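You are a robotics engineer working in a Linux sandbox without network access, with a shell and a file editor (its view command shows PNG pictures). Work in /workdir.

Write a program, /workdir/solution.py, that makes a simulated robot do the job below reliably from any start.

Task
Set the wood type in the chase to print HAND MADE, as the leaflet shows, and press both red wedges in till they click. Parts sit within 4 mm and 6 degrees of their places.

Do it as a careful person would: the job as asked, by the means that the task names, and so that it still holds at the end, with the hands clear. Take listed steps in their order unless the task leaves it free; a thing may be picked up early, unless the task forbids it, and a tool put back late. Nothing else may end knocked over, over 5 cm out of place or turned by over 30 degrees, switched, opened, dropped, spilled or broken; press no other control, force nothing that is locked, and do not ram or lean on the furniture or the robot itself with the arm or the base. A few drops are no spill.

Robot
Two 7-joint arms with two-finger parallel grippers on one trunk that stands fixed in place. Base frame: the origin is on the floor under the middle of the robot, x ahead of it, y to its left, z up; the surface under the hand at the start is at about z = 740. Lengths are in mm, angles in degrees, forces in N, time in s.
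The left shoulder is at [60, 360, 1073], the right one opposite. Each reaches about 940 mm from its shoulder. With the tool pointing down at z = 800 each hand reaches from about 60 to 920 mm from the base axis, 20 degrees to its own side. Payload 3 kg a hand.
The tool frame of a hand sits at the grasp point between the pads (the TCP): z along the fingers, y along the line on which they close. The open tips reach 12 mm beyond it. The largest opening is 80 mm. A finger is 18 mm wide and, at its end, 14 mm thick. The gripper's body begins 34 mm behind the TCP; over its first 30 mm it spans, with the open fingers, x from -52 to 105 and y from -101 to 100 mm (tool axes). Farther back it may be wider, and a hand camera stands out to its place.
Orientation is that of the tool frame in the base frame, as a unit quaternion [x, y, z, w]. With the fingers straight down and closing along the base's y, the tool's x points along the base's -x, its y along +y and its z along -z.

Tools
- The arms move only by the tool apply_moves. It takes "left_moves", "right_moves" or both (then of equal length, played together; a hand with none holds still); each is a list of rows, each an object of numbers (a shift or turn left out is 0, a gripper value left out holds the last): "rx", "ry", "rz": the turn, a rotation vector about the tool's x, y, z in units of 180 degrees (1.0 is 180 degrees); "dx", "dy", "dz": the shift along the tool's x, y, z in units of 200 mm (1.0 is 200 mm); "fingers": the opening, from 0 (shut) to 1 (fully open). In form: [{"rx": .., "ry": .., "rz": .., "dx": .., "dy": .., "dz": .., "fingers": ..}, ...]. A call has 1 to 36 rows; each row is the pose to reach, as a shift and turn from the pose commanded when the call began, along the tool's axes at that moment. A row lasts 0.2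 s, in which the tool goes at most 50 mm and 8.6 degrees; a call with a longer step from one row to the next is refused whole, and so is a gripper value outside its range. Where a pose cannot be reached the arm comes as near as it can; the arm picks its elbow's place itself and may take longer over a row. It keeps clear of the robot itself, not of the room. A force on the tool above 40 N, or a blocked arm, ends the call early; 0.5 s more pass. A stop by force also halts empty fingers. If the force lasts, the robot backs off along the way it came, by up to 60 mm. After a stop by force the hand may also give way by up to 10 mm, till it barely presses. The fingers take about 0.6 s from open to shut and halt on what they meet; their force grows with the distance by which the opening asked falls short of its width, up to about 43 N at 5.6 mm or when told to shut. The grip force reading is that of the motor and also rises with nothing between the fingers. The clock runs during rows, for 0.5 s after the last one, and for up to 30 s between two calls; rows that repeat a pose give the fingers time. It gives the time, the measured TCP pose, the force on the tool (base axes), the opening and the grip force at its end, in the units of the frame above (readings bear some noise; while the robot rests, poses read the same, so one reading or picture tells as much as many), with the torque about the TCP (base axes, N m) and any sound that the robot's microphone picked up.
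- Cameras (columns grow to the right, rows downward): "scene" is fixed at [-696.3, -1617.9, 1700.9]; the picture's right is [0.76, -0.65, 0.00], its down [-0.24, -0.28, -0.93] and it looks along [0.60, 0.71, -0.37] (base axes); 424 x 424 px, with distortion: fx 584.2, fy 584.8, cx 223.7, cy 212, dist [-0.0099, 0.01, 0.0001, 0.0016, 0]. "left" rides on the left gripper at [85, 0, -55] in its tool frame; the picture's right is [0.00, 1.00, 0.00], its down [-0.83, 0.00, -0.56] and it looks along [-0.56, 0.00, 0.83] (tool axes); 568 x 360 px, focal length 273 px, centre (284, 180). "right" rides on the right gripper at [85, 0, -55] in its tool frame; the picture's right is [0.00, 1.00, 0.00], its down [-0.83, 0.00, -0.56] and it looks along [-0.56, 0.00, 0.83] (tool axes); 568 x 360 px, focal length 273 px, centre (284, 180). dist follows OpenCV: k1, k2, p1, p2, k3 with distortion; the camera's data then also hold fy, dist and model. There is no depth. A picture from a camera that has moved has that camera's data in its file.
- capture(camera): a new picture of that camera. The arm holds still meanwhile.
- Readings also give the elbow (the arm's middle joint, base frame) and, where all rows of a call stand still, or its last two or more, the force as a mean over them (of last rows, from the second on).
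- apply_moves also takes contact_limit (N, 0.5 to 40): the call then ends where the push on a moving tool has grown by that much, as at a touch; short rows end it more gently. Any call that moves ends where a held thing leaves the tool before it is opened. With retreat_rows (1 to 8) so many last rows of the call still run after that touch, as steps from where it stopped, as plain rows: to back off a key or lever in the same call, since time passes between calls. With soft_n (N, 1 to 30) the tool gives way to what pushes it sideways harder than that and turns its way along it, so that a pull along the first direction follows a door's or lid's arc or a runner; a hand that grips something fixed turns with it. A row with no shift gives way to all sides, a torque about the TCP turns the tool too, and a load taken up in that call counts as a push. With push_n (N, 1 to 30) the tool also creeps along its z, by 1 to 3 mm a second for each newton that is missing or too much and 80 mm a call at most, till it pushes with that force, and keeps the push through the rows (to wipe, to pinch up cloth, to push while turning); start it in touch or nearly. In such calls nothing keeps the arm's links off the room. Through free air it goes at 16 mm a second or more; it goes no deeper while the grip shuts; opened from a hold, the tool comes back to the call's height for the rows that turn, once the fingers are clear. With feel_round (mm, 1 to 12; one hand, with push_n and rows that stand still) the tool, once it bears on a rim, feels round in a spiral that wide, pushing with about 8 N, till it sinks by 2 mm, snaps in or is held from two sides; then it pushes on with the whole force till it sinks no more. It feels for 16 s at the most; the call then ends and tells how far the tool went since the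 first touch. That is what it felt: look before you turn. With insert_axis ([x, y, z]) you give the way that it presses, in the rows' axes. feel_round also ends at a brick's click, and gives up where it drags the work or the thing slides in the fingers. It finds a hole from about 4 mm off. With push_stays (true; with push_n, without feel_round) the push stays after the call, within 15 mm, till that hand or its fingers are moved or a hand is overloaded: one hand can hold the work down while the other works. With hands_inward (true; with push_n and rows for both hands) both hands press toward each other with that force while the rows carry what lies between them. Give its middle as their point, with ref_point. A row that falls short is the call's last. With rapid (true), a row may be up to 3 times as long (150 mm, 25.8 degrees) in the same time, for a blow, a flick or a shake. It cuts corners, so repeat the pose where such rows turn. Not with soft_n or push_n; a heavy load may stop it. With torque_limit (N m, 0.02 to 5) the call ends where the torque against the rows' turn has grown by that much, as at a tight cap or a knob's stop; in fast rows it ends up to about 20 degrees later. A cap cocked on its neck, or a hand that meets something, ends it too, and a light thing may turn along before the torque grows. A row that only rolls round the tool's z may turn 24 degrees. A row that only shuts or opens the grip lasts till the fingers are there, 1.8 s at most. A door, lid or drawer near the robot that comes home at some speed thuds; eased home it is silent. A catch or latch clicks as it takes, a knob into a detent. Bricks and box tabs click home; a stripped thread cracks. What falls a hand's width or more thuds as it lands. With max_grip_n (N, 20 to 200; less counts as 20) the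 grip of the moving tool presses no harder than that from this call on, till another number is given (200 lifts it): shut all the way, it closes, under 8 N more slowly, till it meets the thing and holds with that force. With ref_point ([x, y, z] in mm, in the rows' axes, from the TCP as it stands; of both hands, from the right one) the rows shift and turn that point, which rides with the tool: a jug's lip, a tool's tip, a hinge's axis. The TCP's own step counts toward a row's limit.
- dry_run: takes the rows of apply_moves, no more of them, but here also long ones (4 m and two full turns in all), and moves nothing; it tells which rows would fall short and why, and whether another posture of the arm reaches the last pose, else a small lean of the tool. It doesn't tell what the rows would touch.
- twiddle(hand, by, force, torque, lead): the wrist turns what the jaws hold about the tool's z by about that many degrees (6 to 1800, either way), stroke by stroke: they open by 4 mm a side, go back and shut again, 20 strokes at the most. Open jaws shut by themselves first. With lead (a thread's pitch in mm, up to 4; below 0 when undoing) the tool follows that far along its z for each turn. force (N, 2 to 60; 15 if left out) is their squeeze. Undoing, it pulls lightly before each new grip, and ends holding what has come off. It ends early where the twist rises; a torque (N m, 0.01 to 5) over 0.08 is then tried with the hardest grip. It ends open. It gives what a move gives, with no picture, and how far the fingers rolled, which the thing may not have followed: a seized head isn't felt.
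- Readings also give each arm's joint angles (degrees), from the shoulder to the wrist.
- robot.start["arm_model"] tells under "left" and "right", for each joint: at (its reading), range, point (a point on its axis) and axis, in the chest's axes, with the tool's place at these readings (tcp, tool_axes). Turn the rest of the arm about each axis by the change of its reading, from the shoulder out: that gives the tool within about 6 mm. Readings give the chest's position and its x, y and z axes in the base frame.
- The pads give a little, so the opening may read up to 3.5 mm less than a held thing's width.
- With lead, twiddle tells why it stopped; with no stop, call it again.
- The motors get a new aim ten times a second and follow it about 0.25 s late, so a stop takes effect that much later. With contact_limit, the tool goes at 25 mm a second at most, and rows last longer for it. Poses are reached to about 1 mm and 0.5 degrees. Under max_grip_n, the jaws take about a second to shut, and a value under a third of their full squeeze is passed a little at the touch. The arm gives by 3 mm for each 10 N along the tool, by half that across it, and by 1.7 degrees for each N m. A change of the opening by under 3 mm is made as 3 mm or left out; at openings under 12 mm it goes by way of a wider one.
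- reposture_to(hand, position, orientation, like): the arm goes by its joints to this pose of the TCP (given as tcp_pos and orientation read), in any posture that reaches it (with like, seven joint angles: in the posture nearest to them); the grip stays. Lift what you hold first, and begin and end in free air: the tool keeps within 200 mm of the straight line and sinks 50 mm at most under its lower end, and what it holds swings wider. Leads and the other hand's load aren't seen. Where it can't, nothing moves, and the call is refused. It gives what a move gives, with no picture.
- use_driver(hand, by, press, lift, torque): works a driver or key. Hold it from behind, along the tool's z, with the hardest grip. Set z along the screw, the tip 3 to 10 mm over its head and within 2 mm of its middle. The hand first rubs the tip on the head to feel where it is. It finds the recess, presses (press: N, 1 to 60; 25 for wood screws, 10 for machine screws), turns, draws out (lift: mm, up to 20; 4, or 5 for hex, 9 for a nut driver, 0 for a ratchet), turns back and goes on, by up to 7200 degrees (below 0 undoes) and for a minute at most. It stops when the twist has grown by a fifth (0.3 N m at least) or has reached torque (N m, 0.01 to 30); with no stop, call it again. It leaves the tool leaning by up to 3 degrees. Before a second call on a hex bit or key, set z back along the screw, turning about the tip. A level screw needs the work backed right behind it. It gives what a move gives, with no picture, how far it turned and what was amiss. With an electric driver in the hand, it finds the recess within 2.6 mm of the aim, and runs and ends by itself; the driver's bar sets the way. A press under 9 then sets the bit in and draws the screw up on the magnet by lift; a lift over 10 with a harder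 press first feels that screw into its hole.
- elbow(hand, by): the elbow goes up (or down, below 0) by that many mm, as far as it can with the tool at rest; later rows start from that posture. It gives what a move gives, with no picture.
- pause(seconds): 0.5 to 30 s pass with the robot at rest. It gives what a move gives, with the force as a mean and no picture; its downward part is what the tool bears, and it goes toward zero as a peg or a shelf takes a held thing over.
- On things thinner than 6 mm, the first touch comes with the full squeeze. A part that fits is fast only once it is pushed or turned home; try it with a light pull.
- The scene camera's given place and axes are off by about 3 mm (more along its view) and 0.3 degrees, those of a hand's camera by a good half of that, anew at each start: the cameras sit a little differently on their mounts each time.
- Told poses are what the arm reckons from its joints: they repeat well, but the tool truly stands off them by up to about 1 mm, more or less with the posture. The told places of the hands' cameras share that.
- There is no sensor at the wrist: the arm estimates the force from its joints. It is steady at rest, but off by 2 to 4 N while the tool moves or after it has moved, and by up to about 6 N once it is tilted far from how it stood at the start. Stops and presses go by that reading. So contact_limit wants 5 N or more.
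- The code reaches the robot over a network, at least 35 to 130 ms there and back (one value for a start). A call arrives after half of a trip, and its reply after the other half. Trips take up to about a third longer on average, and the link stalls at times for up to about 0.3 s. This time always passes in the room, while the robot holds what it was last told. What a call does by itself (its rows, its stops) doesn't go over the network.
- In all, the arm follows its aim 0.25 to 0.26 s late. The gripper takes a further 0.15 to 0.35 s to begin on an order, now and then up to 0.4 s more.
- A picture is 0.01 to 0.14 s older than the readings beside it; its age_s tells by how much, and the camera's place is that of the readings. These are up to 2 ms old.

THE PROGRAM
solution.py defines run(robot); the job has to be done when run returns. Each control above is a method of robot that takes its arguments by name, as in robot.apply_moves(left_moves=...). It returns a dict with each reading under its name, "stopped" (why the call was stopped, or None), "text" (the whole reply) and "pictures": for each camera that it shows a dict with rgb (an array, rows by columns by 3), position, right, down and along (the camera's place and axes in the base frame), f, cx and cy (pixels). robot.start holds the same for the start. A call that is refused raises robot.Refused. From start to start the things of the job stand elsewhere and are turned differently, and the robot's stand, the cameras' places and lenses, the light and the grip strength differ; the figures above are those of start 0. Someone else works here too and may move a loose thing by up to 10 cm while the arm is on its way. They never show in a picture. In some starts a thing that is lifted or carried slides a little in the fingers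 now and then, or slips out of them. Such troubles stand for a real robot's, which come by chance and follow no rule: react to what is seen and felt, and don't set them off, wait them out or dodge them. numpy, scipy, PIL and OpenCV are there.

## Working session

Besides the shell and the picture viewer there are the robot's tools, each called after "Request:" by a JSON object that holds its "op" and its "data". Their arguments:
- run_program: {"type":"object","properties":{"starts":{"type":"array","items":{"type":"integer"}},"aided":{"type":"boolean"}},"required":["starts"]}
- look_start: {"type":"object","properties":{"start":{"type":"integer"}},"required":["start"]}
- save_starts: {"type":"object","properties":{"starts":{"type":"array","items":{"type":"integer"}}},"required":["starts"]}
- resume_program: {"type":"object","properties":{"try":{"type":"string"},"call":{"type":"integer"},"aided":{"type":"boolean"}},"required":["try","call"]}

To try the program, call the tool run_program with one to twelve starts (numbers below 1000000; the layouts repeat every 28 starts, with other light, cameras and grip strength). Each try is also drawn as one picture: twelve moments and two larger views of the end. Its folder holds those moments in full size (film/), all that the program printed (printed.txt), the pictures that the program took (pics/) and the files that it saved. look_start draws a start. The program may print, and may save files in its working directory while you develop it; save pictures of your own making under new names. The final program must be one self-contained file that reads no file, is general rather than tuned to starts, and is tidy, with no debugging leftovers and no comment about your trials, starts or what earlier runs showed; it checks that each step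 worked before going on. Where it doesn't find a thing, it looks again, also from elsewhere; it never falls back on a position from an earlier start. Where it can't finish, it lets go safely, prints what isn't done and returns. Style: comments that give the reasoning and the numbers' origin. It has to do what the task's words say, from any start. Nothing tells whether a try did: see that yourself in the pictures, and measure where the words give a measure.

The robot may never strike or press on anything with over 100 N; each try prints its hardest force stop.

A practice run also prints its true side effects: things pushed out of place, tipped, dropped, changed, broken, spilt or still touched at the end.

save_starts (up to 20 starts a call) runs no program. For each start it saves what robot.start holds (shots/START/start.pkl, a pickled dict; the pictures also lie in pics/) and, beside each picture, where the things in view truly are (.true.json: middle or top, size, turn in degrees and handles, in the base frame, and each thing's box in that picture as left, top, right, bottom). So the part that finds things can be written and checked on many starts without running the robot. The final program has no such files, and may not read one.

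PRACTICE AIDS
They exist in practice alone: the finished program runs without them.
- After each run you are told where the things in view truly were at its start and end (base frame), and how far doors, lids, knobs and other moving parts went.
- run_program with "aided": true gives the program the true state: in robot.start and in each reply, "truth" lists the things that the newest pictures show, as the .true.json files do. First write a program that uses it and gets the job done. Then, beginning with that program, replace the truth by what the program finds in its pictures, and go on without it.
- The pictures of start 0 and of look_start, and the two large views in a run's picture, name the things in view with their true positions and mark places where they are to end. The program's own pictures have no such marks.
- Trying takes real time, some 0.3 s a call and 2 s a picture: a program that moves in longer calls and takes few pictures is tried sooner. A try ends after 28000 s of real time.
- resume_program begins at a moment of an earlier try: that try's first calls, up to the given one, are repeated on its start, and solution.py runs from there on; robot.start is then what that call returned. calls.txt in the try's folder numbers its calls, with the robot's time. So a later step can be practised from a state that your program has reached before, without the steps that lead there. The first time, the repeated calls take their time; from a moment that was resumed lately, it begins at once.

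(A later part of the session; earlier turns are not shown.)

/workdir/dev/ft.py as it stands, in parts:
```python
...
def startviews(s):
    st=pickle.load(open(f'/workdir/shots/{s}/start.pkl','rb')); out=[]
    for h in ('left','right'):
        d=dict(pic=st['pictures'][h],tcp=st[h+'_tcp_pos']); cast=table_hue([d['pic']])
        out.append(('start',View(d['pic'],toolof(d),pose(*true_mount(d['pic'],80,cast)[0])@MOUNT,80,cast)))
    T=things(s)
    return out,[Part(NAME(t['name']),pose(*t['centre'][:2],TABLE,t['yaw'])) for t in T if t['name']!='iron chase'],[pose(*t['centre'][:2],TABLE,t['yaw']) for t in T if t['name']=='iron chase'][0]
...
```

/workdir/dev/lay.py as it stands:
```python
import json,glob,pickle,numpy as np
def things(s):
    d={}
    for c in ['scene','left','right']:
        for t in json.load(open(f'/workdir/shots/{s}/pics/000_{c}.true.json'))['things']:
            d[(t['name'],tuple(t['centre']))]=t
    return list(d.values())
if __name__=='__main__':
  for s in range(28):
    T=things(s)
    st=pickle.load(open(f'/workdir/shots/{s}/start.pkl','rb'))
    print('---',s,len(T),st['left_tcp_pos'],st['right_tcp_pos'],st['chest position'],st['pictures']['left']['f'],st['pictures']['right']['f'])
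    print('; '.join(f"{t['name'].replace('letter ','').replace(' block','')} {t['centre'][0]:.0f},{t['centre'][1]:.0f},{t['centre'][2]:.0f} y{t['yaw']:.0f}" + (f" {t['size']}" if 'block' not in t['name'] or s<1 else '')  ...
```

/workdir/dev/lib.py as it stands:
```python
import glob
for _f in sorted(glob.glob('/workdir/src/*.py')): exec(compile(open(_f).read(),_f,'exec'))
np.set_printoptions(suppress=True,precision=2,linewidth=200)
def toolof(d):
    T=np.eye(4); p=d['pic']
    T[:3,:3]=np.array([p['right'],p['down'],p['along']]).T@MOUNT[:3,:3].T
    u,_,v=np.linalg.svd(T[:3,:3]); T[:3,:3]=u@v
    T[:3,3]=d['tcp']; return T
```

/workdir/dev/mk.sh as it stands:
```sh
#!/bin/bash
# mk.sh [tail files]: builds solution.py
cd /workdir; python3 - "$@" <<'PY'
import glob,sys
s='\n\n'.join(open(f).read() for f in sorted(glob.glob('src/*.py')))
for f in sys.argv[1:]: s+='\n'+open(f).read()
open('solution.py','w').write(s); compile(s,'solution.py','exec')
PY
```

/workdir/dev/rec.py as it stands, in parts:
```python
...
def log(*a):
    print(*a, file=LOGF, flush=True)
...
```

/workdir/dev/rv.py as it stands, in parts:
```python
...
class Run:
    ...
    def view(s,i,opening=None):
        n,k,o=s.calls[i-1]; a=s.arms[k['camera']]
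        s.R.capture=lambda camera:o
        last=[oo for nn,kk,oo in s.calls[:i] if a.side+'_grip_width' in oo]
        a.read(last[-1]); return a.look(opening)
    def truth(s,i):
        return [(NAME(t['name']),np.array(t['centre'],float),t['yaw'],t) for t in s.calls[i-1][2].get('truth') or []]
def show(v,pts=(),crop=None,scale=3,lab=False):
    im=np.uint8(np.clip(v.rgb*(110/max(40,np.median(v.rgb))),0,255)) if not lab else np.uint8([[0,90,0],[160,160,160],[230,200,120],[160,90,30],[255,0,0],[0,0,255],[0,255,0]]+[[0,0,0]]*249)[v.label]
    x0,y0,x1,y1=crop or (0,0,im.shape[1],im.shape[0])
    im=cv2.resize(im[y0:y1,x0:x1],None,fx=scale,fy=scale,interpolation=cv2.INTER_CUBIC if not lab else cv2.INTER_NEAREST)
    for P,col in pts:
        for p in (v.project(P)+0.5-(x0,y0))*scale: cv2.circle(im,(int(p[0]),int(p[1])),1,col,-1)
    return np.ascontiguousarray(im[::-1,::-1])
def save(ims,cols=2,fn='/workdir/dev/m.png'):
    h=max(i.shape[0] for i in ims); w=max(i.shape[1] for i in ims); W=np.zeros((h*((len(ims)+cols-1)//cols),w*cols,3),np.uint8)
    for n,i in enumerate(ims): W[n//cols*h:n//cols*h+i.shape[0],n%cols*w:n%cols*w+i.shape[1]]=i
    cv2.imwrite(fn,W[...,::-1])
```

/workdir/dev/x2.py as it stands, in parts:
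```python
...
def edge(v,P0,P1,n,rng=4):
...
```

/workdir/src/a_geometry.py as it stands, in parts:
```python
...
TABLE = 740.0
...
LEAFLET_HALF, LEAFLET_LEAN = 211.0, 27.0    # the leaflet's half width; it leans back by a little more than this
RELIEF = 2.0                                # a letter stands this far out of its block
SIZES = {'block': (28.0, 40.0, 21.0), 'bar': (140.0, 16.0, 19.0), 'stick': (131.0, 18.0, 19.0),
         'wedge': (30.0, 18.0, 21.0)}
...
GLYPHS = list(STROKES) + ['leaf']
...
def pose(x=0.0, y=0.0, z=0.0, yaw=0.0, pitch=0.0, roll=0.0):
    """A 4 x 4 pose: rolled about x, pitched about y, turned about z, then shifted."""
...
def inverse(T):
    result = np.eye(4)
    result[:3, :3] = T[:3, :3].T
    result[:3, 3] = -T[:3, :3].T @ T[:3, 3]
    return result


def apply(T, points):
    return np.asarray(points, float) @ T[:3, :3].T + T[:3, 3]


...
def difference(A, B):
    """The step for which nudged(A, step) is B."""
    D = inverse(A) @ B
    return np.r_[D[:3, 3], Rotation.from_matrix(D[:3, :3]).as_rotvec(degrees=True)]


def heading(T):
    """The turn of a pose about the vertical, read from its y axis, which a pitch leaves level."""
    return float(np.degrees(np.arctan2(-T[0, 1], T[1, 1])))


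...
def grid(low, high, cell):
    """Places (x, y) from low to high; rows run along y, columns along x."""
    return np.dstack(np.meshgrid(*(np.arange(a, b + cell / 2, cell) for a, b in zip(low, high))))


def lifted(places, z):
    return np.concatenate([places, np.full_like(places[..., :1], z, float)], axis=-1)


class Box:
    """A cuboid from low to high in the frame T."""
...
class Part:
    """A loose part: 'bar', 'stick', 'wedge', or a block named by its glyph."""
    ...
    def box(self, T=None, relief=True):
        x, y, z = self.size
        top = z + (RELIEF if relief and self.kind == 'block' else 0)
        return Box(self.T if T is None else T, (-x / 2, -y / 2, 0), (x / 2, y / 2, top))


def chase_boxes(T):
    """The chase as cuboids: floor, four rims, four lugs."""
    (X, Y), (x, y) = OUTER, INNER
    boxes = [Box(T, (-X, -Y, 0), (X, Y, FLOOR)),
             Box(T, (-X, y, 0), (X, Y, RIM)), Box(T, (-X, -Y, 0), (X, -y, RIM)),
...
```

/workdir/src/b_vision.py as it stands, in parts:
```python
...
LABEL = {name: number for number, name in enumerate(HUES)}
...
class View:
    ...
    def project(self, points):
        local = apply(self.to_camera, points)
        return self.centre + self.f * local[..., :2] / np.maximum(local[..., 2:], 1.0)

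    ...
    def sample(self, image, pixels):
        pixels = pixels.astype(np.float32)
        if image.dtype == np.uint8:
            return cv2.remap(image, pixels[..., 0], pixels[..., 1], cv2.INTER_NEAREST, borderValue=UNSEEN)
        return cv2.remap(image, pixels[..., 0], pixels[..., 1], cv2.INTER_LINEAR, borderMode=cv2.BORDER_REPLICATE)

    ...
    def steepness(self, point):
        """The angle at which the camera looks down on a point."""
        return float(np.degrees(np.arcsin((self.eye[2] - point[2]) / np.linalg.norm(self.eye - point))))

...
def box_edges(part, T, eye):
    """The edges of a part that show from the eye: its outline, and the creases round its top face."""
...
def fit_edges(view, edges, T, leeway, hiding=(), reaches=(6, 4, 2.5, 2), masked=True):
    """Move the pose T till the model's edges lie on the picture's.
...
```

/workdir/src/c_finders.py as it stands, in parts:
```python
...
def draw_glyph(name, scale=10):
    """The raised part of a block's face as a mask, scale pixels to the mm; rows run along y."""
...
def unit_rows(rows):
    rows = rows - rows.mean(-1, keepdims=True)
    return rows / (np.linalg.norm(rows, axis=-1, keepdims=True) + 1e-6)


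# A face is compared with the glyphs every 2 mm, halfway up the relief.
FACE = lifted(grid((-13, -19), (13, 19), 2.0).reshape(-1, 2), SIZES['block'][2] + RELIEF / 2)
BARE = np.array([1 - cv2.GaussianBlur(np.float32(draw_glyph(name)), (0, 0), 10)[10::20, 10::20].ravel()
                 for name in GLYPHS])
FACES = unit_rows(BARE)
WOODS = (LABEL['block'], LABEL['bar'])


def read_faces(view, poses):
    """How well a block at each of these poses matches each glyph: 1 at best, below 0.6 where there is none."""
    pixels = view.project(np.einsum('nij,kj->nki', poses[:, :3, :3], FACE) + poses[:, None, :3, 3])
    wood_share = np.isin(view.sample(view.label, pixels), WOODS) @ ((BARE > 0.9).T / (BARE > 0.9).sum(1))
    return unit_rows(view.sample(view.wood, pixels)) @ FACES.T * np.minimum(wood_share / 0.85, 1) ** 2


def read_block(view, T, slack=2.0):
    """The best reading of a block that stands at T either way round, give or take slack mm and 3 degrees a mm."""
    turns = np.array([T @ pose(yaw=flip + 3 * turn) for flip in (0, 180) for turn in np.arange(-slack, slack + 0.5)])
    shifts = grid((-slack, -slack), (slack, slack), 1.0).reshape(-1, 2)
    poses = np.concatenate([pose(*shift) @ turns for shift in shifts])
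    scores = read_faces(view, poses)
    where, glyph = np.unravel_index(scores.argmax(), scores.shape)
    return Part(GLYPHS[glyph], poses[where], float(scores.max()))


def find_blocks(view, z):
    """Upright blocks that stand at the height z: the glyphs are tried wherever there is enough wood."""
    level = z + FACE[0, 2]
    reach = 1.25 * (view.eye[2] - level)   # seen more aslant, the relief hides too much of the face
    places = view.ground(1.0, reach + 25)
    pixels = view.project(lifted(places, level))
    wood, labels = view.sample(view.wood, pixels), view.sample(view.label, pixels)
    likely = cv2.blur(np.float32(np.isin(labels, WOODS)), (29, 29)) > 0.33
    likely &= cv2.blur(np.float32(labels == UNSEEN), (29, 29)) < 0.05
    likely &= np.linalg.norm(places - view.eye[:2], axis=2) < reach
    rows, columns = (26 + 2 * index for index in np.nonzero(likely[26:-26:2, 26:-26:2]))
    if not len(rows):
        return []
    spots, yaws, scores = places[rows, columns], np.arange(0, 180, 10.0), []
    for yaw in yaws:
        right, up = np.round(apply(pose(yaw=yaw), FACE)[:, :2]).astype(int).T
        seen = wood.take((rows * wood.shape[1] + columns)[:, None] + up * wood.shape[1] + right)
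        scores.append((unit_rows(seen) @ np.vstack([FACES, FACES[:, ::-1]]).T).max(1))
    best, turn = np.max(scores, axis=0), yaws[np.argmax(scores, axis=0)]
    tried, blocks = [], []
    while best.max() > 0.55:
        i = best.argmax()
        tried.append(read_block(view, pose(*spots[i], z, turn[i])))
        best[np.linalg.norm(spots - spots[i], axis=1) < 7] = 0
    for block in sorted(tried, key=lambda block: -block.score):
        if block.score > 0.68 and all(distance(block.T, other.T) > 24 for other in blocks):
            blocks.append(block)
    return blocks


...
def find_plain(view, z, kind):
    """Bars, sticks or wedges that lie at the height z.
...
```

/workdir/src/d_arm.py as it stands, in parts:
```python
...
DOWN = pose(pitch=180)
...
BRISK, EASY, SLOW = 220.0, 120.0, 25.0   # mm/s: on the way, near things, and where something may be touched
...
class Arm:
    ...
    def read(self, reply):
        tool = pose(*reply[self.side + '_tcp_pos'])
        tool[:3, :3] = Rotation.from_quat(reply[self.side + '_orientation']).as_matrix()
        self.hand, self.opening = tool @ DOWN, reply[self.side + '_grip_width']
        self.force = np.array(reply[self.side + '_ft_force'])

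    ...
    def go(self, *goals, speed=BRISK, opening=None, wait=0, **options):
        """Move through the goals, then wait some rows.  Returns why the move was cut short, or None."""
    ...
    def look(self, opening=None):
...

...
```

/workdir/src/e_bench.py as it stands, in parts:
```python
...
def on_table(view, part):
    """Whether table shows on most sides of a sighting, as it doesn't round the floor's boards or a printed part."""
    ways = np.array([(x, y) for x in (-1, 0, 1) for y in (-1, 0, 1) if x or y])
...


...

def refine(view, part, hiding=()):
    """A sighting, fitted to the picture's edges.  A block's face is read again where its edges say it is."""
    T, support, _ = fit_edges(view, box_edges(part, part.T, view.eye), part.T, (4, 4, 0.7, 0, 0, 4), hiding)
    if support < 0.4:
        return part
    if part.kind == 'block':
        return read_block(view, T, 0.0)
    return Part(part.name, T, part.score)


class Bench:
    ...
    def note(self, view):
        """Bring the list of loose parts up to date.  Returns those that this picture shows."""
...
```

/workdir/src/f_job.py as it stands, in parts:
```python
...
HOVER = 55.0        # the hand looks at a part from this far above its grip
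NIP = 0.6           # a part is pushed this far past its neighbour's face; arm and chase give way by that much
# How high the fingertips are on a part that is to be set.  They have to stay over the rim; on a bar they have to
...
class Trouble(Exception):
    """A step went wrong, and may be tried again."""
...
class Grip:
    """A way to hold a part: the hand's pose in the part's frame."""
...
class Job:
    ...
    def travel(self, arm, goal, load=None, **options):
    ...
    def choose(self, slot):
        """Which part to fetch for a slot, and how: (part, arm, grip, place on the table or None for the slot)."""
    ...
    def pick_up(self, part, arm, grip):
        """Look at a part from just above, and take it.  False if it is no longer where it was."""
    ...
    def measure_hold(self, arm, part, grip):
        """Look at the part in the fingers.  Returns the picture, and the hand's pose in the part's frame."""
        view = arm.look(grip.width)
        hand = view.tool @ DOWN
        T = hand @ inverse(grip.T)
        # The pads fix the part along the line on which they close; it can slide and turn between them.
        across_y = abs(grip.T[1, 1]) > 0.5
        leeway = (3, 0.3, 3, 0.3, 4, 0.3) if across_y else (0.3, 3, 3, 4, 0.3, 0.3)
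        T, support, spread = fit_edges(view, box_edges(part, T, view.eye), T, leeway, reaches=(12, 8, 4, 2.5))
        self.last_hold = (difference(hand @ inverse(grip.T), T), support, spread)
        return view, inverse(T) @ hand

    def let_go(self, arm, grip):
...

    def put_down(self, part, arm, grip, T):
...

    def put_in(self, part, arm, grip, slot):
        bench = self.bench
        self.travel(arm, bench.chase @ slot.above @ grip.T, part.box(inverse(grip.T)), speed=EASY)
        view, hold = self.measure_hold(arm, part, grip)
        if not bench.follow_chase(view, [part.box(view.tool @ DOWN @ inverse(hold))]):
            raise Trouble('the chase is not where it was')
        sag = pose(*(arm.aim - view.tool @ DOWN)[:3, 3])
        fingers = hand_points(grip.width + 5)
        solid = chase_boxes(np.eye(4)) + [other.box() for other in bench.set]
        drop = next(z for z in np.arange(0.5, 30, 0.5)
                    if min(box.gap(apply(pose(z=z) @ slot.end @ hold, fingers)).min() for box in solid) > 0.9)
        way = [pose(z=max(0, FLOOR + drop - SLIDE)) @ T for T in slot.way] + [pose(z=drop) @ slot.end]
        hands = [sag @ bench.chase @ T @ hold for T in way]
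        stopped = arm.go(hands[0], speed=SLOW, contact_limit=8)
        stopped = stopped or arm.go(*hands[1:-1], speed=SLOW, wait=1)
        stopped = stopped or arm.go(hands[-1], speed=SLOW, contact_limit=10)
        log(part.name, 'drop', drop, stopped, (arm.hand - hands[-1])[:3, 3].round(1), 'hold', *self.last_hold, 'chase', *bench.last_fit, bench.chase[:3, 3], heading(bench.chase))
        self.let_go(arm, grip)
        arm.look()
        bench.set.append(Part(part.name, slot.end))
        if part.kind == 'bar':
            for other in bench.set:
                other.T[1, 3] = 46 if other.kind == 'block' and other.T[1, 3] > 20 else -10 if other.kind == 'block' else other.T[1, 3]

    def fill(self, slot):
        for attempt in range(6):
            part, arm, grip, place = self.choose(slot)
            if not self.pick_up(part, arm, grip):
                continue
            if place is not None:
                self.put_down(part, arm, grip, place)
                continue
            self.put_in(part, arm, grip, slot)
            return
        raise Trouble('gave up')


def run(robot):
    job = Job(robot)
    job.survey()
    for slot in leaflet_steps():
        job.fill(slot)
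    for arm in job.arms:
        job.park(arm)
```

```bash
cd /workdir && python3 - <<'E'
import re
s=open('src/a_geometry.py').read()
s=s.replace("RELIEF = 2.0 ","RELIEF = 3.0 ").replace("'block': (28.0, 40.0, 21.0)","'block': (28.0, 40.0, 20.0)")
s=s.replace("""        return Box(self.T if T is None else T, (-x / 2, -y / 2, 0), (x / 2, y / 2, top))
""","""        return Box(self.T if T is None else T, (-x / 2, -y / 2, 0), (x / 2, y / 2, top))

    def relief(self, T):
        \"\"\"The room that a block's letter may take up; from aslant it hides the block's far edge.\"\"\"
        z = self.size[2]
        return [Box(T, (-12, -17, z), (12, 17, z + RELIEF + 1))] if self.kind == 'block' else []
""")
open('src/a_geometry.py','w').write(s)
E
cd dev; cat > x1.py <<'E'
from rv import *
r=Run('010_start5'); ims=[]
for i in (43,59,73,87,101):
    v=r.view(i,40); p=Part('H',np.eye(4)); g=Grip(p,True,0,0,0,0); T0=v.tool@DOWN@inverse(g.T)
    T,s,sp=fit_edges(v,box_edges(p,T0,v.eye),T0,(3,.3,3,.3,4,.3),p.relief(T0),reaches=(12,8,4,2.5))
    print(i,difference(T0,T),s,sp, T[:3,3],[t[1] for t in r.truth(i) if t[1][2]>780])
    ims.append(show(v,[(apply(T,box_edges(p,T0,v.eye).points),(255,0,0))],(190,200,380,360),3.4))
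save(ims[:4])
E
python3 x1.py; python3 ft.py 2>&1 | tail -8 | cut -c1-200
```

```text
43 [-0.23  0.02  0.65 -0.03  0.89  0.03] 0.9852941176470589 [0.56 0.16 0.71 0.28 1.08 0.29] [394.62 129.91 776.51] [array([395., 130., 788.])]
59 [ 0.03  0.02  1.04 -0.01  0.46  0.01] 1.0 [0.57 0.16 0.69 0.29 1.17 0.29] [423.08 131.66 777.59] [array([423., 131., 789.])]
73 [-0.04  0.07  0.63 -0.    0.52 -0.02] 0.9852941176470589 [0.54 0.16 0.64 0.28 0.91 0.29] [449.75 132.65 776.28] [array([450., 132., 788.])]
87 [ 0.17  0.06  0.64 -0.02  0.3  -0.01] 1.0 [0.56 0.16 0.72 0.28 1.04 0.29] [478.7 132.7 776.1] [array([479., 133., 788.])]
101 [ 0.06  0.04  0.52 -0.02 -0.02  0.  ] 0.9852941176470589 [0.55 0.16 0.61 0.28 1.01 0.29] [506.95 133.02 776.3 ] [array([507., 133., 788.])]
14 1 start 0.3 0.3 FP leaf 0.94 (leaf 2 179) r228
16 1 start 0.5 0.4 MISS D r315
20 1 start 0.5 0.4 FP T 0.71 (A 354 -170) r466
22 0 start 0.3 0.5 FP T 0.72 (leaf 75 2) r282
23 0 start 0.3 0.5 MISS M r410
24 1 start 0.2 0.5 MISS M r328
26 0 start 0.2 0.3 MISS N r323
{'block': (368, [0.68, 0.76, 0.88]), 'bar': (92, [0.45, 0.68, 0.77]), 'stick': (55, [0.47, 0.65, 0.78]), 'wedge': (121, [0.45, 0.72, 0.83])}
```

```bash
cd /workdir && python3 - <<'E'
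s=open('src/f_job.py').read()
s=s.replace("NIP = 0.6           # a part is pushed this far past its neighbour's face; arm and chase give way by that much",
"NIP = 1.5           # a part is pushed this far past its neighbour's face; arm and chase give way by that much")
s=s.replace("T, leeway, reaches=(12, 8, 4, 2.5))","T, leeway, part.relief(T), (12, 8, 4, 2.5))")
old=s[s.index("        stopped = arm.go(hands[0], speed=SLOW, contact_limit=8)"):s.index("def run(robot)")]
new='''        stopped = arm.go(hands[0], speed=SLOW, contact_limit=8)
        stopped = stopped or arm.go(*hands[1:-1], speed=SLOW, wait=1)
        # The hand goes down from where the push really left it, so that the part doesn't rub on its neighbour.
        down = pose(*(arm.hand - arm.aim)[:2, 3] * 0.7) @ hands[-1]
        stopped = stopped or arm.go(down, speed=SLOW, contact_limit=10)
        log(part.name, 'drop', drop, stopped and stopped[:60], (arm.hand - hands[-1])[:3, 3].round(1), 'hold', *self.last_hold[:2], 'chase', bench.last_fit[0], bench.chase[:3, 3], heading(bench.chase))
        if part.kind == 'wedge':
            arm.look()
            for k in range(3):
                arm.go(arm.aim, wait=8, push_n=25)
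                log(arm.told)
                if 'click' in arm.told:
                    break
        self.let_go(arm, grip)
        arm.look()
        bench.set.append(Part(part.name, slot.T.copy()))

    def fill(self, slot):
        for attempt in range(6):
            part, arm, grip, place = self.choose(slot)
            try:
                if not self.pick_up(part, arm, grip):
                    continue
                if place is not None:
                    self.put_down(part, arm, grip, place)
                    continue
                self.put_in(part, arm, grip, slot)
                return
            except Trouble as trouble:
                log('TROUBLE', slot.name, trouble)
                arm.go(pose(z=80) @ arm.aim, opening=80)
                self.bench.note(arm.look())
        raise Trouble('gave up')


'''
s=s.replace(old,new)
open('src/f_job.py','w').write(s)
s=open('src/e_bench.py').read()
s=s.replace("(4, 4, 0.7, 0, 0, 4), hiding)","(4, 4, 0.7, 0, 0, 4), part.relief(part.T))").replace("def refine(view, part, hiding=()):","def refine(view, part):")
open('src/e_bench.py','w').write(s)
E
dev/mk.sh dev/rec.py
```

```text
(no output)
```

Request:
{"op": "run_program", "data": {"starts": [5], "aided": true}}

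```text
start 5: the program ran to its end; ended at 203 s after 137 calls; force stops 0; side effects: none; picture: runs/011_start5/film.png
truly, at the start (base frame, mm): iron chase middle [438.0, 175.0, 747.0], turned -178.0 degrees; letter h block middle [685.0, 152.0, 752.0], turned -4.0 degrees; letter a block middle [763.0, -20.0, 752.0], turned 162.0 degrees; letter n block middle [417.0, 309.0, 752.0], turned -17.0 degrees; letter d block middle [535.0, -55.0, 752.0], turned -77.0 degrees; leaf block middle [486.0, 406.0, 752.0], turned -178.0 degrees; leaf block middle [564.0, -130.0, 752.0], turned -73.0 degrees; letter m block middle [690.0, -8.0, 752.0], turned -167.0 degrees; letter a block middle [641.0, 308.0, 752.0], turned 14.0 degrees; letter d block middle [370.0, -126.0, 752.0], turned -105.0 degrees; letter e block middle [791.0, 146.0, 752.0], turned -14.0 degrees; spacing bar middle [690.0, 396.0, 749.0], turned 163.0 degrees; spacing bar middle [754.0, 286.0, 749.0], turned 172.0 degrees; side stick middle [737.0, -197.0, 749.0], turned 66.0 degrees; locking wedge middle [652.0, 67.0, 750.0], turned -17.0 degrees; locking wedge middle [575.0, 80.0, 750.0], turned -58.0 degrees
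truly, at the end (base frame, mm): iron chase middle [438.0, 175.0, 747.0], turned -178.0 degrees; letter h block middle [392.0, 127.0, 757.0], turned 2.0 degrees; letter a block middle [763.0, -20.0, 752.0], turned 162.0 degrees; letter n block middle [448.0, 129.0, 757.0], turned 2.0 degrees; letter d block middle [476.0, 130.0, 757.0], turned -178.0 degrees; leaf block middle [504.0, 131.0, 757.0], turned -178.0 degrees; leaf block middle [389.0, 203.0, 757.0], turned -178.0 degrees; letter m block middle [690.0, -8.0, 752.0], turned -167.0 degrees; letter a block middle [420.0, 128.0, 757.0], turned -178.0 degrees; letter d block middle [370.0, -126.0, 752.0], turned -105.0 degrees; letter e block middle [791.0, 146.0, 752.0], turned -14.0 degrees; spacing bar middle [447.0, 157.0, 754.0], turned 2.0 degrees; spacing bar middle [754.0, 286.0, 749.0], turned 172.0 degrees; side stick middle [367.0, 172.0, 754.0], turned 92.0 degrees; locking wedge middle [652.0, 67.0, 750.0], turned -17.0 degrees; locking wedge middle [575.0, 80.0, 750.0], turned -58.0 degrees
ob.fill(slot)
    ~~~~~~~~^^^^^^
  File "solution.py", line 1041, in fill
    part, arm, grip, place = self.choose(slot)
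                             ~~~~~~~~~~~^^^^^^
  File "solution.py", line 953, in choose
    raise Trouble('out of reach' if parts else 'not found')
<run_path>.Trouble: not found
```

```bash
cd /workdir; grep -v '^   #[0-9]* t' runs/011_start5/log.txt | cut -c1-330 | tail -90
```

```text
   #4 pic [438.0, 175.0] -178.0 
   #6 pic [438.0, 175.0] -178.0 
   #8 pic [438.0, 175.0] -178.0 
   #10 pic [438.0, 175.0] -178.0 
   #13 pic [438.0, 175.0] -178.0 
   #15 pic [438.0, 175.0] -178.0 
   #17 pic [438.0, 175.0] -178.0 
   #19 pic [438.0, 175.0] -178.0 
   #21 pic [438.0, 175.0] -178.0 
   #27 pic [438.0, 175.0] -178.0 stick 65,3,43 y-88
stick drop 0.5 None [-0.4  1.1  0.6] hold [ 0.37 -0.06 -3.27  0.02  0.32 -0.18] 0.9880239520958084 chase 0.9340659340659341 [438.5  174.62 739.71] -178.5584630399682
   #33 pic [438.0, 175.0] -178.0 stick 70,1,14 y-90
   #37 pic [438.0, 175.0] -178.0 stick 70,1,14 y-90
   #43 pic [438.0, 175.0] -178.0 h 44,44,48 y-1; stick 70,1,14 y-90
H drop 0.5 None [ 0.8 -0.1  0. ] hold [-0.78  0.09  0.31 -0.02  0.84 -0.01] 1.0 chase 0.7109004739336493 [437.8  175.27 740.3 ] -177.71406845749794
   #49 pic [438.0, 175.0] -178.0 h 48,43,17 y0; stick 71,1,14 y-90
   #52 pic [438.0, 175.0] -178.0 h 48,43,17 y0; stick 71,1,14 y-90
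   #59 pic [438.0, 175.0] -178.0 h 48,43,17 y0; a 16,43,47 y0; stick 71,1,14 y-90
A drop 0.5 None [ 1.7 -0.2  0.8] hold [-0.8  -0.05 -0.6  -0.02  0.24  0.03] 1.0 chase 0.9478260869565217 [437.52 175.11 739.38] -177.7775348750064
   #65 pic [438.0, 175.0] -178.0 h 49,44,17 y0; a 21,44,17 y0; stick 71,1,14 y-90
   #67 pic [438.0, 175.0] -178.0 h 49,44,17 y0; a 21,44,17 y0; stick 71,1,14 y-90
   #73 pic [438.0, 175.0] -178.0 h 49,44,17 y0; n -11,43,47 y0; a 21,44,17 y0; stick 71,1,14 y-90
N drop 1.0 None [0.5 0.1 0.4] hold [-0.43  0.07  0.68 -0.01  0.29 -0.01] 1.0 chase 0.7532051282051282 [437.94 174.85 739.87] -177.73316770079708
   #79 pic [438.0, 175.0] -178.0 h 49,44,17 y0; n -7,43,17 y0; a 21,45,17 y0; stick 71,1,14 y-90
   #81 pic [438.0, 175.0] -178.0 h 49,44,17 y0; n -7,43,17 y0; a 21,45,17 y0; stick 71,1,14 y-90
   #87 pic [438.0, 175.0] -178.0 h 49,44,17 y0; n -7,43,17 y0; d -39,44,48 y0; a 21,45,17 y0; stick 71,1,14 y-90
D drop 1.0 None [ 0.2  0.6 -0.1] hold [-0.1  -0.01  0.91 -0.02  0.05  0.01] 1.0 chase 0.7085427135678392 [439.02 173.8  740.33] -177.6007961342526
   #93 pic [438.0, 175.0] -178.0 h 49,44,17 y0; n -7,43,17 y0; d -35,44,17 y0; a 21,44,17 y0; stick 71,1,14 y-90
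   #95 pic [438.0, 175.0] -178.0 h 49,44,17 y0; n -7,43,17 y0; d -35,44,17 y0; a 21,44,17 y0; stick 71,1,14 y-90
   #101 pic [438.0, 175.0] -178.0 h 49,44,17 y0; n -7,43,17 y0; d -35,44,17 y0; leaf -68,44,48 y0; a 21,44,17 y0; stick 71,1,14 y-90
leaf drop 0.5 None [ 0.6  0.9 -0.5] hold [-0.63  0.04  0.42 -0.02  0.46  0.01] 1.0 chase 0.7602179836512262 [439.12 174.85 740.18] -177.72436289051325
   #107 pic [438.0, 175.0] -178.0 h 49,44,17 y0; n -7,43,17 y0; d -35,44,17 y0; leaf -65,43,17 y0; a 21,44,17 y0; stick 71,1,14 y-90
   #109 pic [438.0, 175.0] -178.0 h 49,44,17 y0; n -7,43,17 y0; d -35,44,17 y0; leaf -65,43,17 y0; a 21,44,17 y0; stick 71,1,14 y-90
   #115 pic [438.0, 175.0] -178.0 h 49,44,17 y0; n -7,43,17 y0; d -35,44,17 y0; leaf -65,43,17 y0; a 21,44,17 y0; bar -13,11,46 y0; stick 71,1,14 y-90
bar drop 12.0 None [ 0.7  1.7 -0.5] hold [ 0.35  0.06  0.21 -0.02 -0.23  0.08] 0.9807692307692307 chase 0.8117913832199547 [438.57 175.24 740.09] -177.73068445340314
   #121 pic [438.0, 175.0] -178.0 h 48,46,17 y0; n -8,46,17 y0; d -36,46,17 y0; leaf -64,46,17 y0; a 20,46,17 y0; bar -7,18,14 y0; stick 71,1,14 y-90
   #123 pic [438.0, 175.0] -178.0 h 48,46,17 y0; n -8,46,17 y0; d -36,46,17 y0; leaf -64,46,17 y0; a 20,46,17 y0; bar -7,18,14 y0; stick 71,1,14 y-90
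   #129 pic [438.0, 175.0] -178.0 h 48,46,17 y0; n -8,46,17 y0; d -36,46,17 y0; leaf -64,46,17 y0; leaf 44,-31,48 y1; a 20,46,17 y0; bar -7,18,14 y0; stick 71,1,14 y-90
leaf drop 0.5 None [1.1 0.5 0. ] hold [-0.06 -0.    0.38 -0.03  0.36  0.03] 0.9852941176470589 chase 0.7633136094674556 [437.98 175.72 739.88] -177.66901229326314
   #135 pic [438.0, 175.0] -178.0 h 48,46,17 y0; n -8,46,17 y0; d -36,46,17 y0; leaf -64,46,17 y0; leaf 48,-30,17 y0; a 20,46,17 y0; bar -8,18,14 y0; stick 71,1,14 y-90
   #137 pic [438.0, 175.0] -178.0 h 48,46,17 y0; n -8,46,17 y0; d -36,46,17 y0; leaf -64,46,17 y0; leaf 48,-30,17 y0; a 20,46,17 y0; bar -8,18,14 y0; stick 71,1,14 y-90
Traceback (most recent call last):
  File "solution.py", line 1098, in run
    globals().get('trial', _run)(REC)
    ~~~~~~~~~~~~~~~~~~~~~~~~~~~~^^^^^
  File "solution.py", line 1061, in run
    job.fill(slot)
    ~~~~~~~~^^^^^^
  File "solution.py", line 1041, in fill
    part, arm, grip, place = self.choose(slot)
                             ~~~~~~~~~~~^^^^^^
  File "solution.py", line 953, in choose
    raise Trouble('out of reach' if parts else 'not found')
<run_path>.Trouble: not found
```

```bash
cd /workdir/dev; cat > x3.py <<'E'
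from rv import *
import sys
r=Run(sys.argv[1]); ims=[]
for i in map(int,sys.argv[2:]):
    v=r.view(i); print(i,(v.tool@DOWN)[:3,3],heading(v.tool@DOWN))
    fs=find_blocks(v,TABLE)+[p for k in ('bar','stick','wedge') for p in find_plain(v,TABLE,k)]
    pts=[]
    for f in fs:
        g=refine(v,f); print('  ',f.name,'%.2f'%f.score,f.T[:3,3],'%.0f'%heading(f.T),on_table(v,f),'->',g.name,'%.2f'%g.score,g.T[:3,3],'%.0f'%heading(g.T), 'steep %.0f'%v.steepness(f.T[:3,3]+(0,0,20)))
        pts.append((apply(g.T,box_edges(g,g.T,v.eye).points),(255,0,0)))
    ims+=[show(v,pts,scale=1.2),show(v,scale=1.2,lab=True)]
save(ims)
E
python3 x3.py 011_start5 137 135
```

```text
137 [691.55  -7.51 817.7 ] -168.55389699211156
   A 0.88 [762.67 -18.89 740.  ] 163 True -> A 0.88 [762.98 -19.23 739.96] 162 steep 75
   wedge 0.82 [651.72  68.17 740.  ] 168 True -> wedge 0.82 [651.08  67.16 739.78] 164 steep 39
135 [388.31 203.7  822.56] -177.6922232156578
   leaf 0.92 [385.29 203.11 740.  ] -177 False -> leaf 0.91 [385.86 202.66 740.06] -177 steep 53
   N 0.83 [447.29 126.11 740.  ] 3 False -> N 0.82 [447.06 126.93 740.24] -178 steep 54
   A 0.81 [418.29 126.11 740.  ] -177 False -> A 0.81 [417.75 125.69 740.12] -178 steep 50
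   H 0.72 [389.29 125.11 740.  ] -0 False -> H 0.68 [388.46 124.54 740.04] 2 steep 45
   bar 0.49 [442.89 156.71 740.  ] 3 False -> bar 0.49 [443.33 155.74 739.91] 2 steep 63
```

View /workdir/dev/m.png

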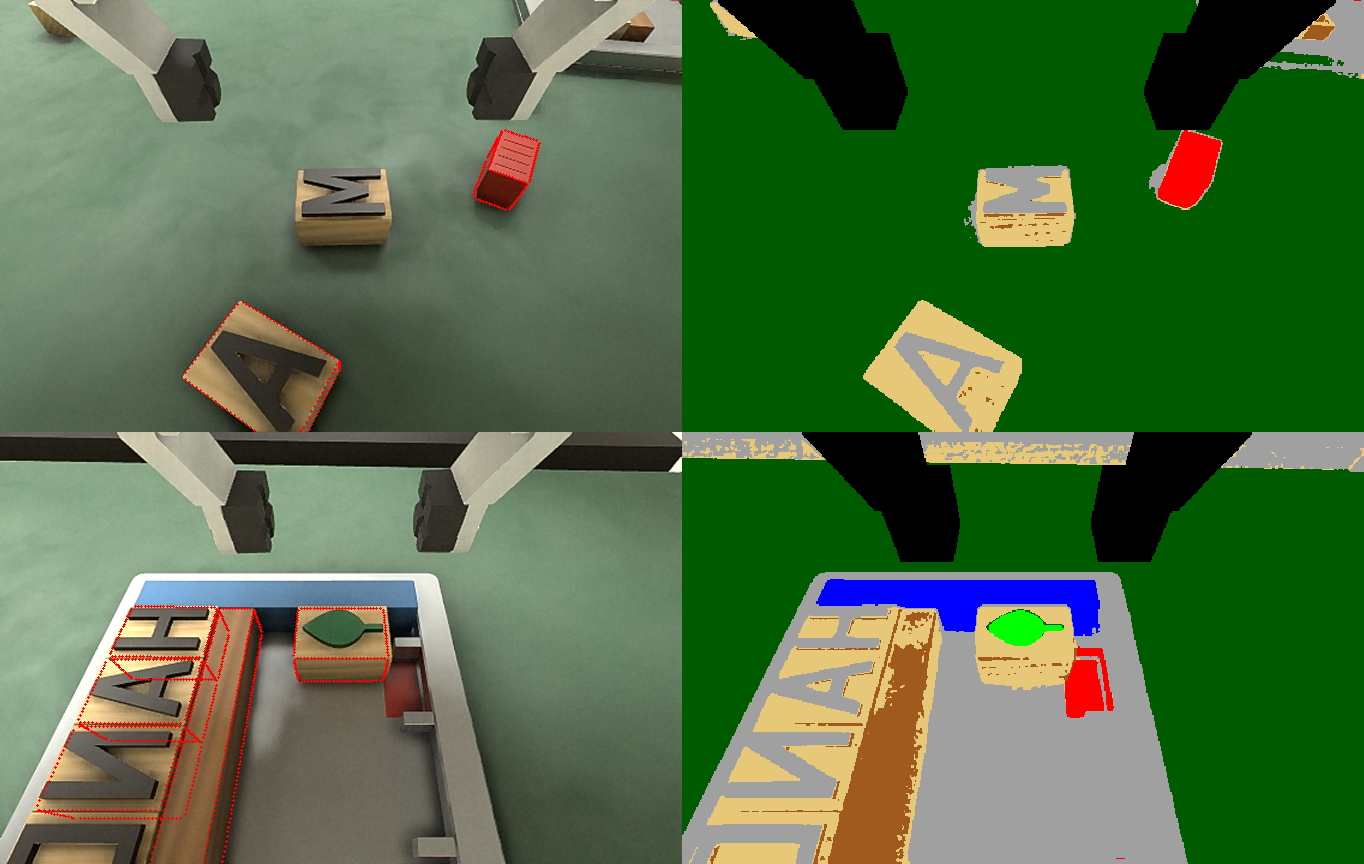

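```bash
cd /workdir && python3 - <<'E'
s=open('src/c_finders.py').read()
old=s[s.index("# A face is compared"):s.index("def find_blocks")]
new='''# A face is compared with the glyphs every 2 mm, halfway up the relief.
FACE = lifted(grid((-13, -19), (13, 19), 2.0).reshape(-1, 2), SIZES['block'][2] + RELIEF / 2)
RAISED = np.array([cv2.GaussianBlur(np.float32(draw_glyph(name)), (0, 0), 8) for name in GLYPHS])
WOODS = (LABEL['block'], LABEL['bar'])


def bare_wood(sight=(0, 0, 1)):
    """Where each glyph leaves wood to be seen along this line of sight.  From aslant, its flanks hide some too."""
    places = FACE[:, :2] + np.linspace(-0.5, 0.5, 3)[:, None, None] * RELIEF * np.divide(sight[:2], sight[2])
    columns, rows = np.moveaxis(np.clip(np.round((places + (14, 20)) * 10).astype(int), 0, (280, 400)), 2, 0)
    return 1 - RAISED[:, rows, columns].max(1)


def read_block(view, T, slack=2.0):
    """The best reading of a block that stands at T either way round, give or take slack mm and 3 degrees a mm.

    Its score is 1 at best, and below 0.6 where there is no block.
    """
    readings = []
    for lie in (T, T @ pose(yaw=180)):
        turns = np.array([lie @ pose(yaw=3 * turn) for turn in np.arange(-slack, slack + 0.5)])
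        shifts = grid((-slack, -slack), (slack, slack), 1.0).reshape(-1, 2)
        poses = np.concatenate([pose(*shift) @ turns for shift in shifts])
        pixels = view.project(np.einsum('nij,kj->nki', poses[:, :3, :3], FACE) + poses[:, None, :3, 3])
        bare = bare_wood(apply(inverse(lie), view.eye) - FACE.mean(0))
        wood_share = np.isin(view.sample(view.label, pixels), WOODS) @ ((bare > 0.9).T / (bare > 0.9).sum(1))
        scores = unit_rows(view.sample(view.wood, pixels)) @ unit_rows(bare).T * np.minimum(wood_share / 0.85, 1) ** 2
        where, glyph = np.unravel_index(scores.argmax(), scores.shape)
        readings.append(Part(GLYPHS[glyph], poses[where], float(scores.max())))
    return max(readings, key=lambda block: block.score)


'''
s=s.replace(old,new)
s=s.replace("(29, 29)) > 0.33","(29, 29)) > 0.18")
s=s.replace("    spots, yaws, scores = places[rows, columns], np.arange(0, 180, 10.0), []\n","    spots, yaws, scores = places[rows, columns], np.arange(0, 180, 10.0), []\n    faces = unit_rows(np.vstack([bare_wood(), bare_wood()[:, ::-1]]))   # either way round\n")
s=s.replace("(unit_rows(seen) @ np.vstack([FACES, FACES[:, ::-1]]).T)","(unit_rows(seen) @ faces.T)")
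s=s.replace("while best.max() > 0.55:","while best.max() > 0.5:")
open('src/c_finders.py','w').write(s)
E
cd dev; python3 x3.py 011_start5 137 135; time python3 ft.py 2>&1 | tail -22 | cut -c1-200; cat ft.py
```

```text
137 [691.55  -7.51 817.7 ] -168.55389699211156
   A 0.89 [762.67 -18.89 740.  ] 163 True -> A 0.89 [762.98 -19.23 739.96] 162 steep 75
   M 0.84 [690.67  -7.89 740.  ] -167 True -> M 0.83 [689.59  -7.94 739.85] -167 steep 52
   wedge 0.82 [651.72  68.17 740.  ] 168 True -> wedge 0.82 [651.08  67.16 739.78] 164 steep 39
135 [388.31 203.7  822.56] -177.6922232156578
   leaf 0.97 [385.29 203.11 740.  ] -177 False -> leaf 0.96 [385.86 202.66 740.06] -177 steep 53
   A 0.88 [418.29 125.11 740.  ] -177 False -> A 0.89 [417.75 125.67 740.08] -178 steep 50
   H 0.88 [388.29 124.11 740.  ] -177 False -> H 0.90 [388.44 124.51 739.99] -178 steep 44
   N 0.86 [447.29 126.11 740.  ] 3 False -> N 0.85 [447.06 126.93 740.24] -178 steep 54
   bar 0.49 [442.89 156.71 740.  ] 3 False -> bar 0.49 [443.33 155.74 739.91] 2 steep 63
005_start0 1 survey 0.7 0.3 FP T 0.70 (D 5 -176) r363
005_start0 13 survey 0.8 0.0 FP T 0.76 (L 449 96) r391; FP L 0.74 (M 439 102) r393
005_start0 15 survey 1.4 0.1 MISS leaf r280
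005_start0 16 survey 0.7 0.1 FP T 0.76 (M 419 -81) r333; FP L 0.72 (M 448 99) r361
005_start5 13 survey 1.5 0.1 FP L 0.71 (stick 496 -66) r354; FP L 0.70 (stick 522 -66) r375; FP T 0.69 (stick 508 -66) r345
005_start5 16 survey 1.3 0.3 FP L 0.70 (stick 504 26) r301; FP L 0.68 (stick 488 -63) r310; FP leaf 0.68 (stick 499 -69) r303; FP bar 0.45 (stick 486 -66) r283; FP bar 0.48 (stick 504 -66) r301
3 1 start 1.2 0.3 FP L 0.71 (D 143 -118) r462
10 1 start 0.4 0.5 FP leaf 0.91 (leaf 3 180) r393
11 0 start 0.8 0.5 FP M 0.69 (H 34 -31) r330
12 1 start 0.8 0.5 MISS M r331; MISS D r398
14 1 start 0.5 0.3 FP leaf 0.91 (leaf 2 179) r228
19 0 start 1.1 0.4 MISS E r380
20 1 start 1.1 0.4 FP L 0.71 (A 353 13) r466
23 0 start 0.8 0.5 MISS M r410
24 1 start 0.4 0.5 MISS M r328
{'block': (369, [0.7, 0.79, 0.87]), 'bar': (92, [0.45, 0.68, 0.77]), 'stick': (55, [0.47, 0.65, 0.78]), 'wedge': (121, [0.45, 0.72, 0.83])}
from gl import *
import time,sys,pickle
from lay import things
def startviews(s):
    st=pickle.load(open(f'/workdir/shots/{s}/start.pkl','rb')); out=[]
    for h in ('left','right'):
        d=dict(pic=st['pictures'][h],tcp=st[h+'_tcp_pos']); cast=table_hue([d['pic']])
        out.append(('start',View(d['pic'],toolof(d),pose(*true_mount(d['pic'],80,cast)[0])@MOUNT,80,cast)))
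    T=things(s)
    return out,[Part(NAME(t['name']),pose(*t['centre'][:2],TABLE,t['yaw'])) for t in T if t['name']!='iron chase'],[pose(*t['centre'][:2],TABLE,t['yaw']) for t in T if t['name']=='iron chase'][0]
if __name__=='__main__':
  good={}
  for run in ['005_start0','005_start3','005_start5']+list(range(28)):
    V,parts,C=views(run) if type(run)==str else startviews(run)
    Cf,sc=find_chase([v for tag,v in V if tag in('survey','start')],grid((250,-450),(950,450),4.0))
    if np.abs(difference(C,Cf)).max()>4: print(run,'chase',difference(C,Cf),sc)
    for k,(tag,v) in enumerate(V):
        t=time.time(); F=find_blocks(v,TABLE); t1=time.time()
        for kind in ('bar','stick','wedge'): F+=find_plain(v,TABLE,kind)
        msg=[]
        for f in F:
            if distance(f.T,C)<90: continue
            p=min(parts,key=lambda p:distance(p.T,f.T)); dy=wrap(heading(f.T)-heading(p.T),180 if p.name in SAME_BOTH_WAYS else 360)
            if p.name==f.name and distance(p.T,f.T)<8 and abs(dy)<12: good.setdefault(f.kind,[]).append(f.score)
            elif f.name in 'TL' and f.score>0.75 and not any(q.name==f.name for q in parts): pass
            else: msg.append('FP %s %.2f (%s %d %d) r%d'%(f.name,f.score,p.name,distance(p.T,f.T),dy,distance(f.T,v.camera)))
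        for p in parts:
            if not (v.labels_at(np.r_[p.box().corners(),p.T[None,:3,3]+(0,0,20)])==UNSEEN).any() and distance(p.T,v.camera)<1.2*(v.eye[2]-763) and not any(distance(p.T,f.T)<8 for f in F): msg.append('MISS %s r%d'%(p.name,distance(p.T,v.camera)))
        if msg: print(run,k,tag[:6],'%.1f %.1f'%(t1-t,time.time()-t1),'; '.join(msg))
  print({k:(len(g),np.percentile(g,[0,10,50]).round(2).tolist()) for k,g in good.items()})
real	1m59.599s
user	2m20.333s
sys	0m0.889s
```

```bash
cd /workdir/dev; cat > x4.py <<'E'
from ft import *
from rv import show,save
ims=[]
for s in (10,14):
    V,parts,C=startviews(s); v=V[1][1]
    print([(t['name'],t['centre'],t['yaw']) for t in things(s) if 'leaf' in t['name']])
    for f in find_blocks(v,TABLE):
        if f.name=='leaf':
            print(f.T[:3,3],heading(f.T),f.score); p=v.project(f.T[:3,3]+(0,0,20)).astype(int)
            ims.append(show(v,[(apply(f.T,[(0,y,23) for y in range(15,30)]),(255,0,0))],(max(p[0]-40,0),max(p[1]-40,0),p[0]+40,p[1]+40),4))
save(ims,4)
E
python3 x4.py; cat lay.py | head -20
```

```text
[('leaf block', [739.0, 98.0, 752.0], 148.0), ('leaf block', [754.0, 8.0, 752.0], 127.0)]
[752.27   5.4  740.  ] -53.000000000000014 0.9111534953117371
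[('leaf block', [511.0, 280.0, 752.0], 163.0), ('leaf block', [771.0, -202.0, 752.0], 68.0)]
[ 768.52 -201.86  740.  ] -113.00000000000001 0.9124370813369751
import json,glob,pickle,numpy as np
def things(s):
    d={}
    for c in ['scene','left','right']:
        for t in json.load(open(f'/workdir/shots/{s}/pics/000_{c}.true.json'))['things']:
            d[(t['name'],tuple(t['centre']))]=t
    return list(d.values())
if __name__=='__main__':
  for s in range(28):
    T=things(s)
    st=pickle.load(open(f'/workdir/shots/{s}/start.pkl','rb'))
    print('---',s,len(T),st['left_tcp_pos'],st['right_tcp_pos'],st['chest position'],st['pictures']['left']['f'],st['pictures']['right']['f'])
    print('; '.join(f"{t['name'].replace('letter ','').replace(' block','')} {t['centre'][0]:.0f},{t['centre'][1]:.0f},{t['centre'][2]:.0f} y{t['yaw']:.0f}" + (f" {t['size']}" if 'block' not in t['name'] or s<1 else '') for t in sorted(T,key=lambda t:t['name'])))
```

View /workdir/dev/m.png

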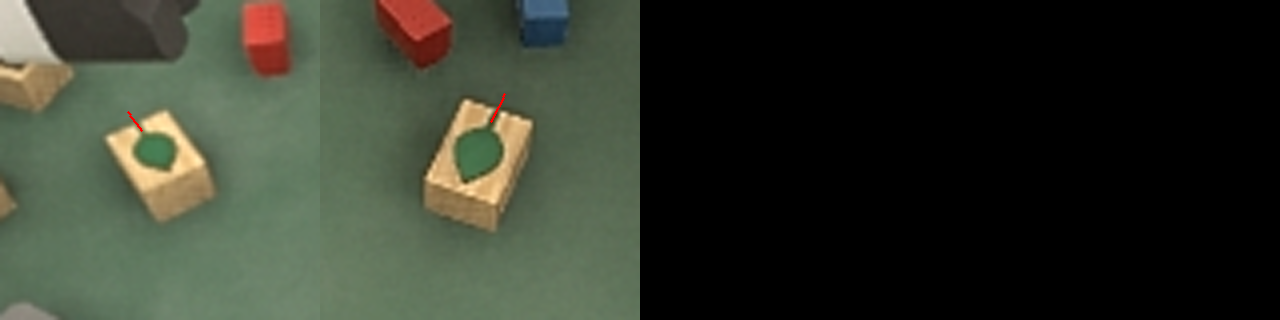

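```bash
cd /workdir && python3 - <<'E'
s=open('src/f_job.py').read()
old=s[s.index("    def fill(self, slot):"):s.index("def run(robot)")]
new='''    def look_at(self, place, height=200.0):
        arm = self.arms[0 if place[1] > 0 else 1]
        self.travel(arm, pose(np.clip(place[0] + 20, 400, 740), np.clip(place[1], -420, 420), TABLE + height, pitch=19), opening=80)
        return arm.look()

    def fill(self, slot):
        for attempt in range(6):
            part, arm, grip, place = self.choose(slot)
            try:
                if not self.pick_up(part, arm, grip):
                    log('MOVED', slot.name)
                    self.bench.note(self.look_at(part.T[:2, 3]))
                    continue
                if place is not None:
                    self.put_down(part, arm, grip, place)
                    continue
                self.put_in(part, arm, grip, slot)
                return
            except Trouble as trouble:
                log('TROUBLE', slot.name, trouble)
                arm.go(pose(z=80) @ arm.aim, opening=80)
                self.bench.note(self.look_at(arm.aim[:2, 3]))
        raise Trouble('gave up')


'''
s=s.replace(old,new)
open('src/f_job.py','w').write(s)
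E
dev/mk.sh dev/rec.py
```

```text
(no output)
```

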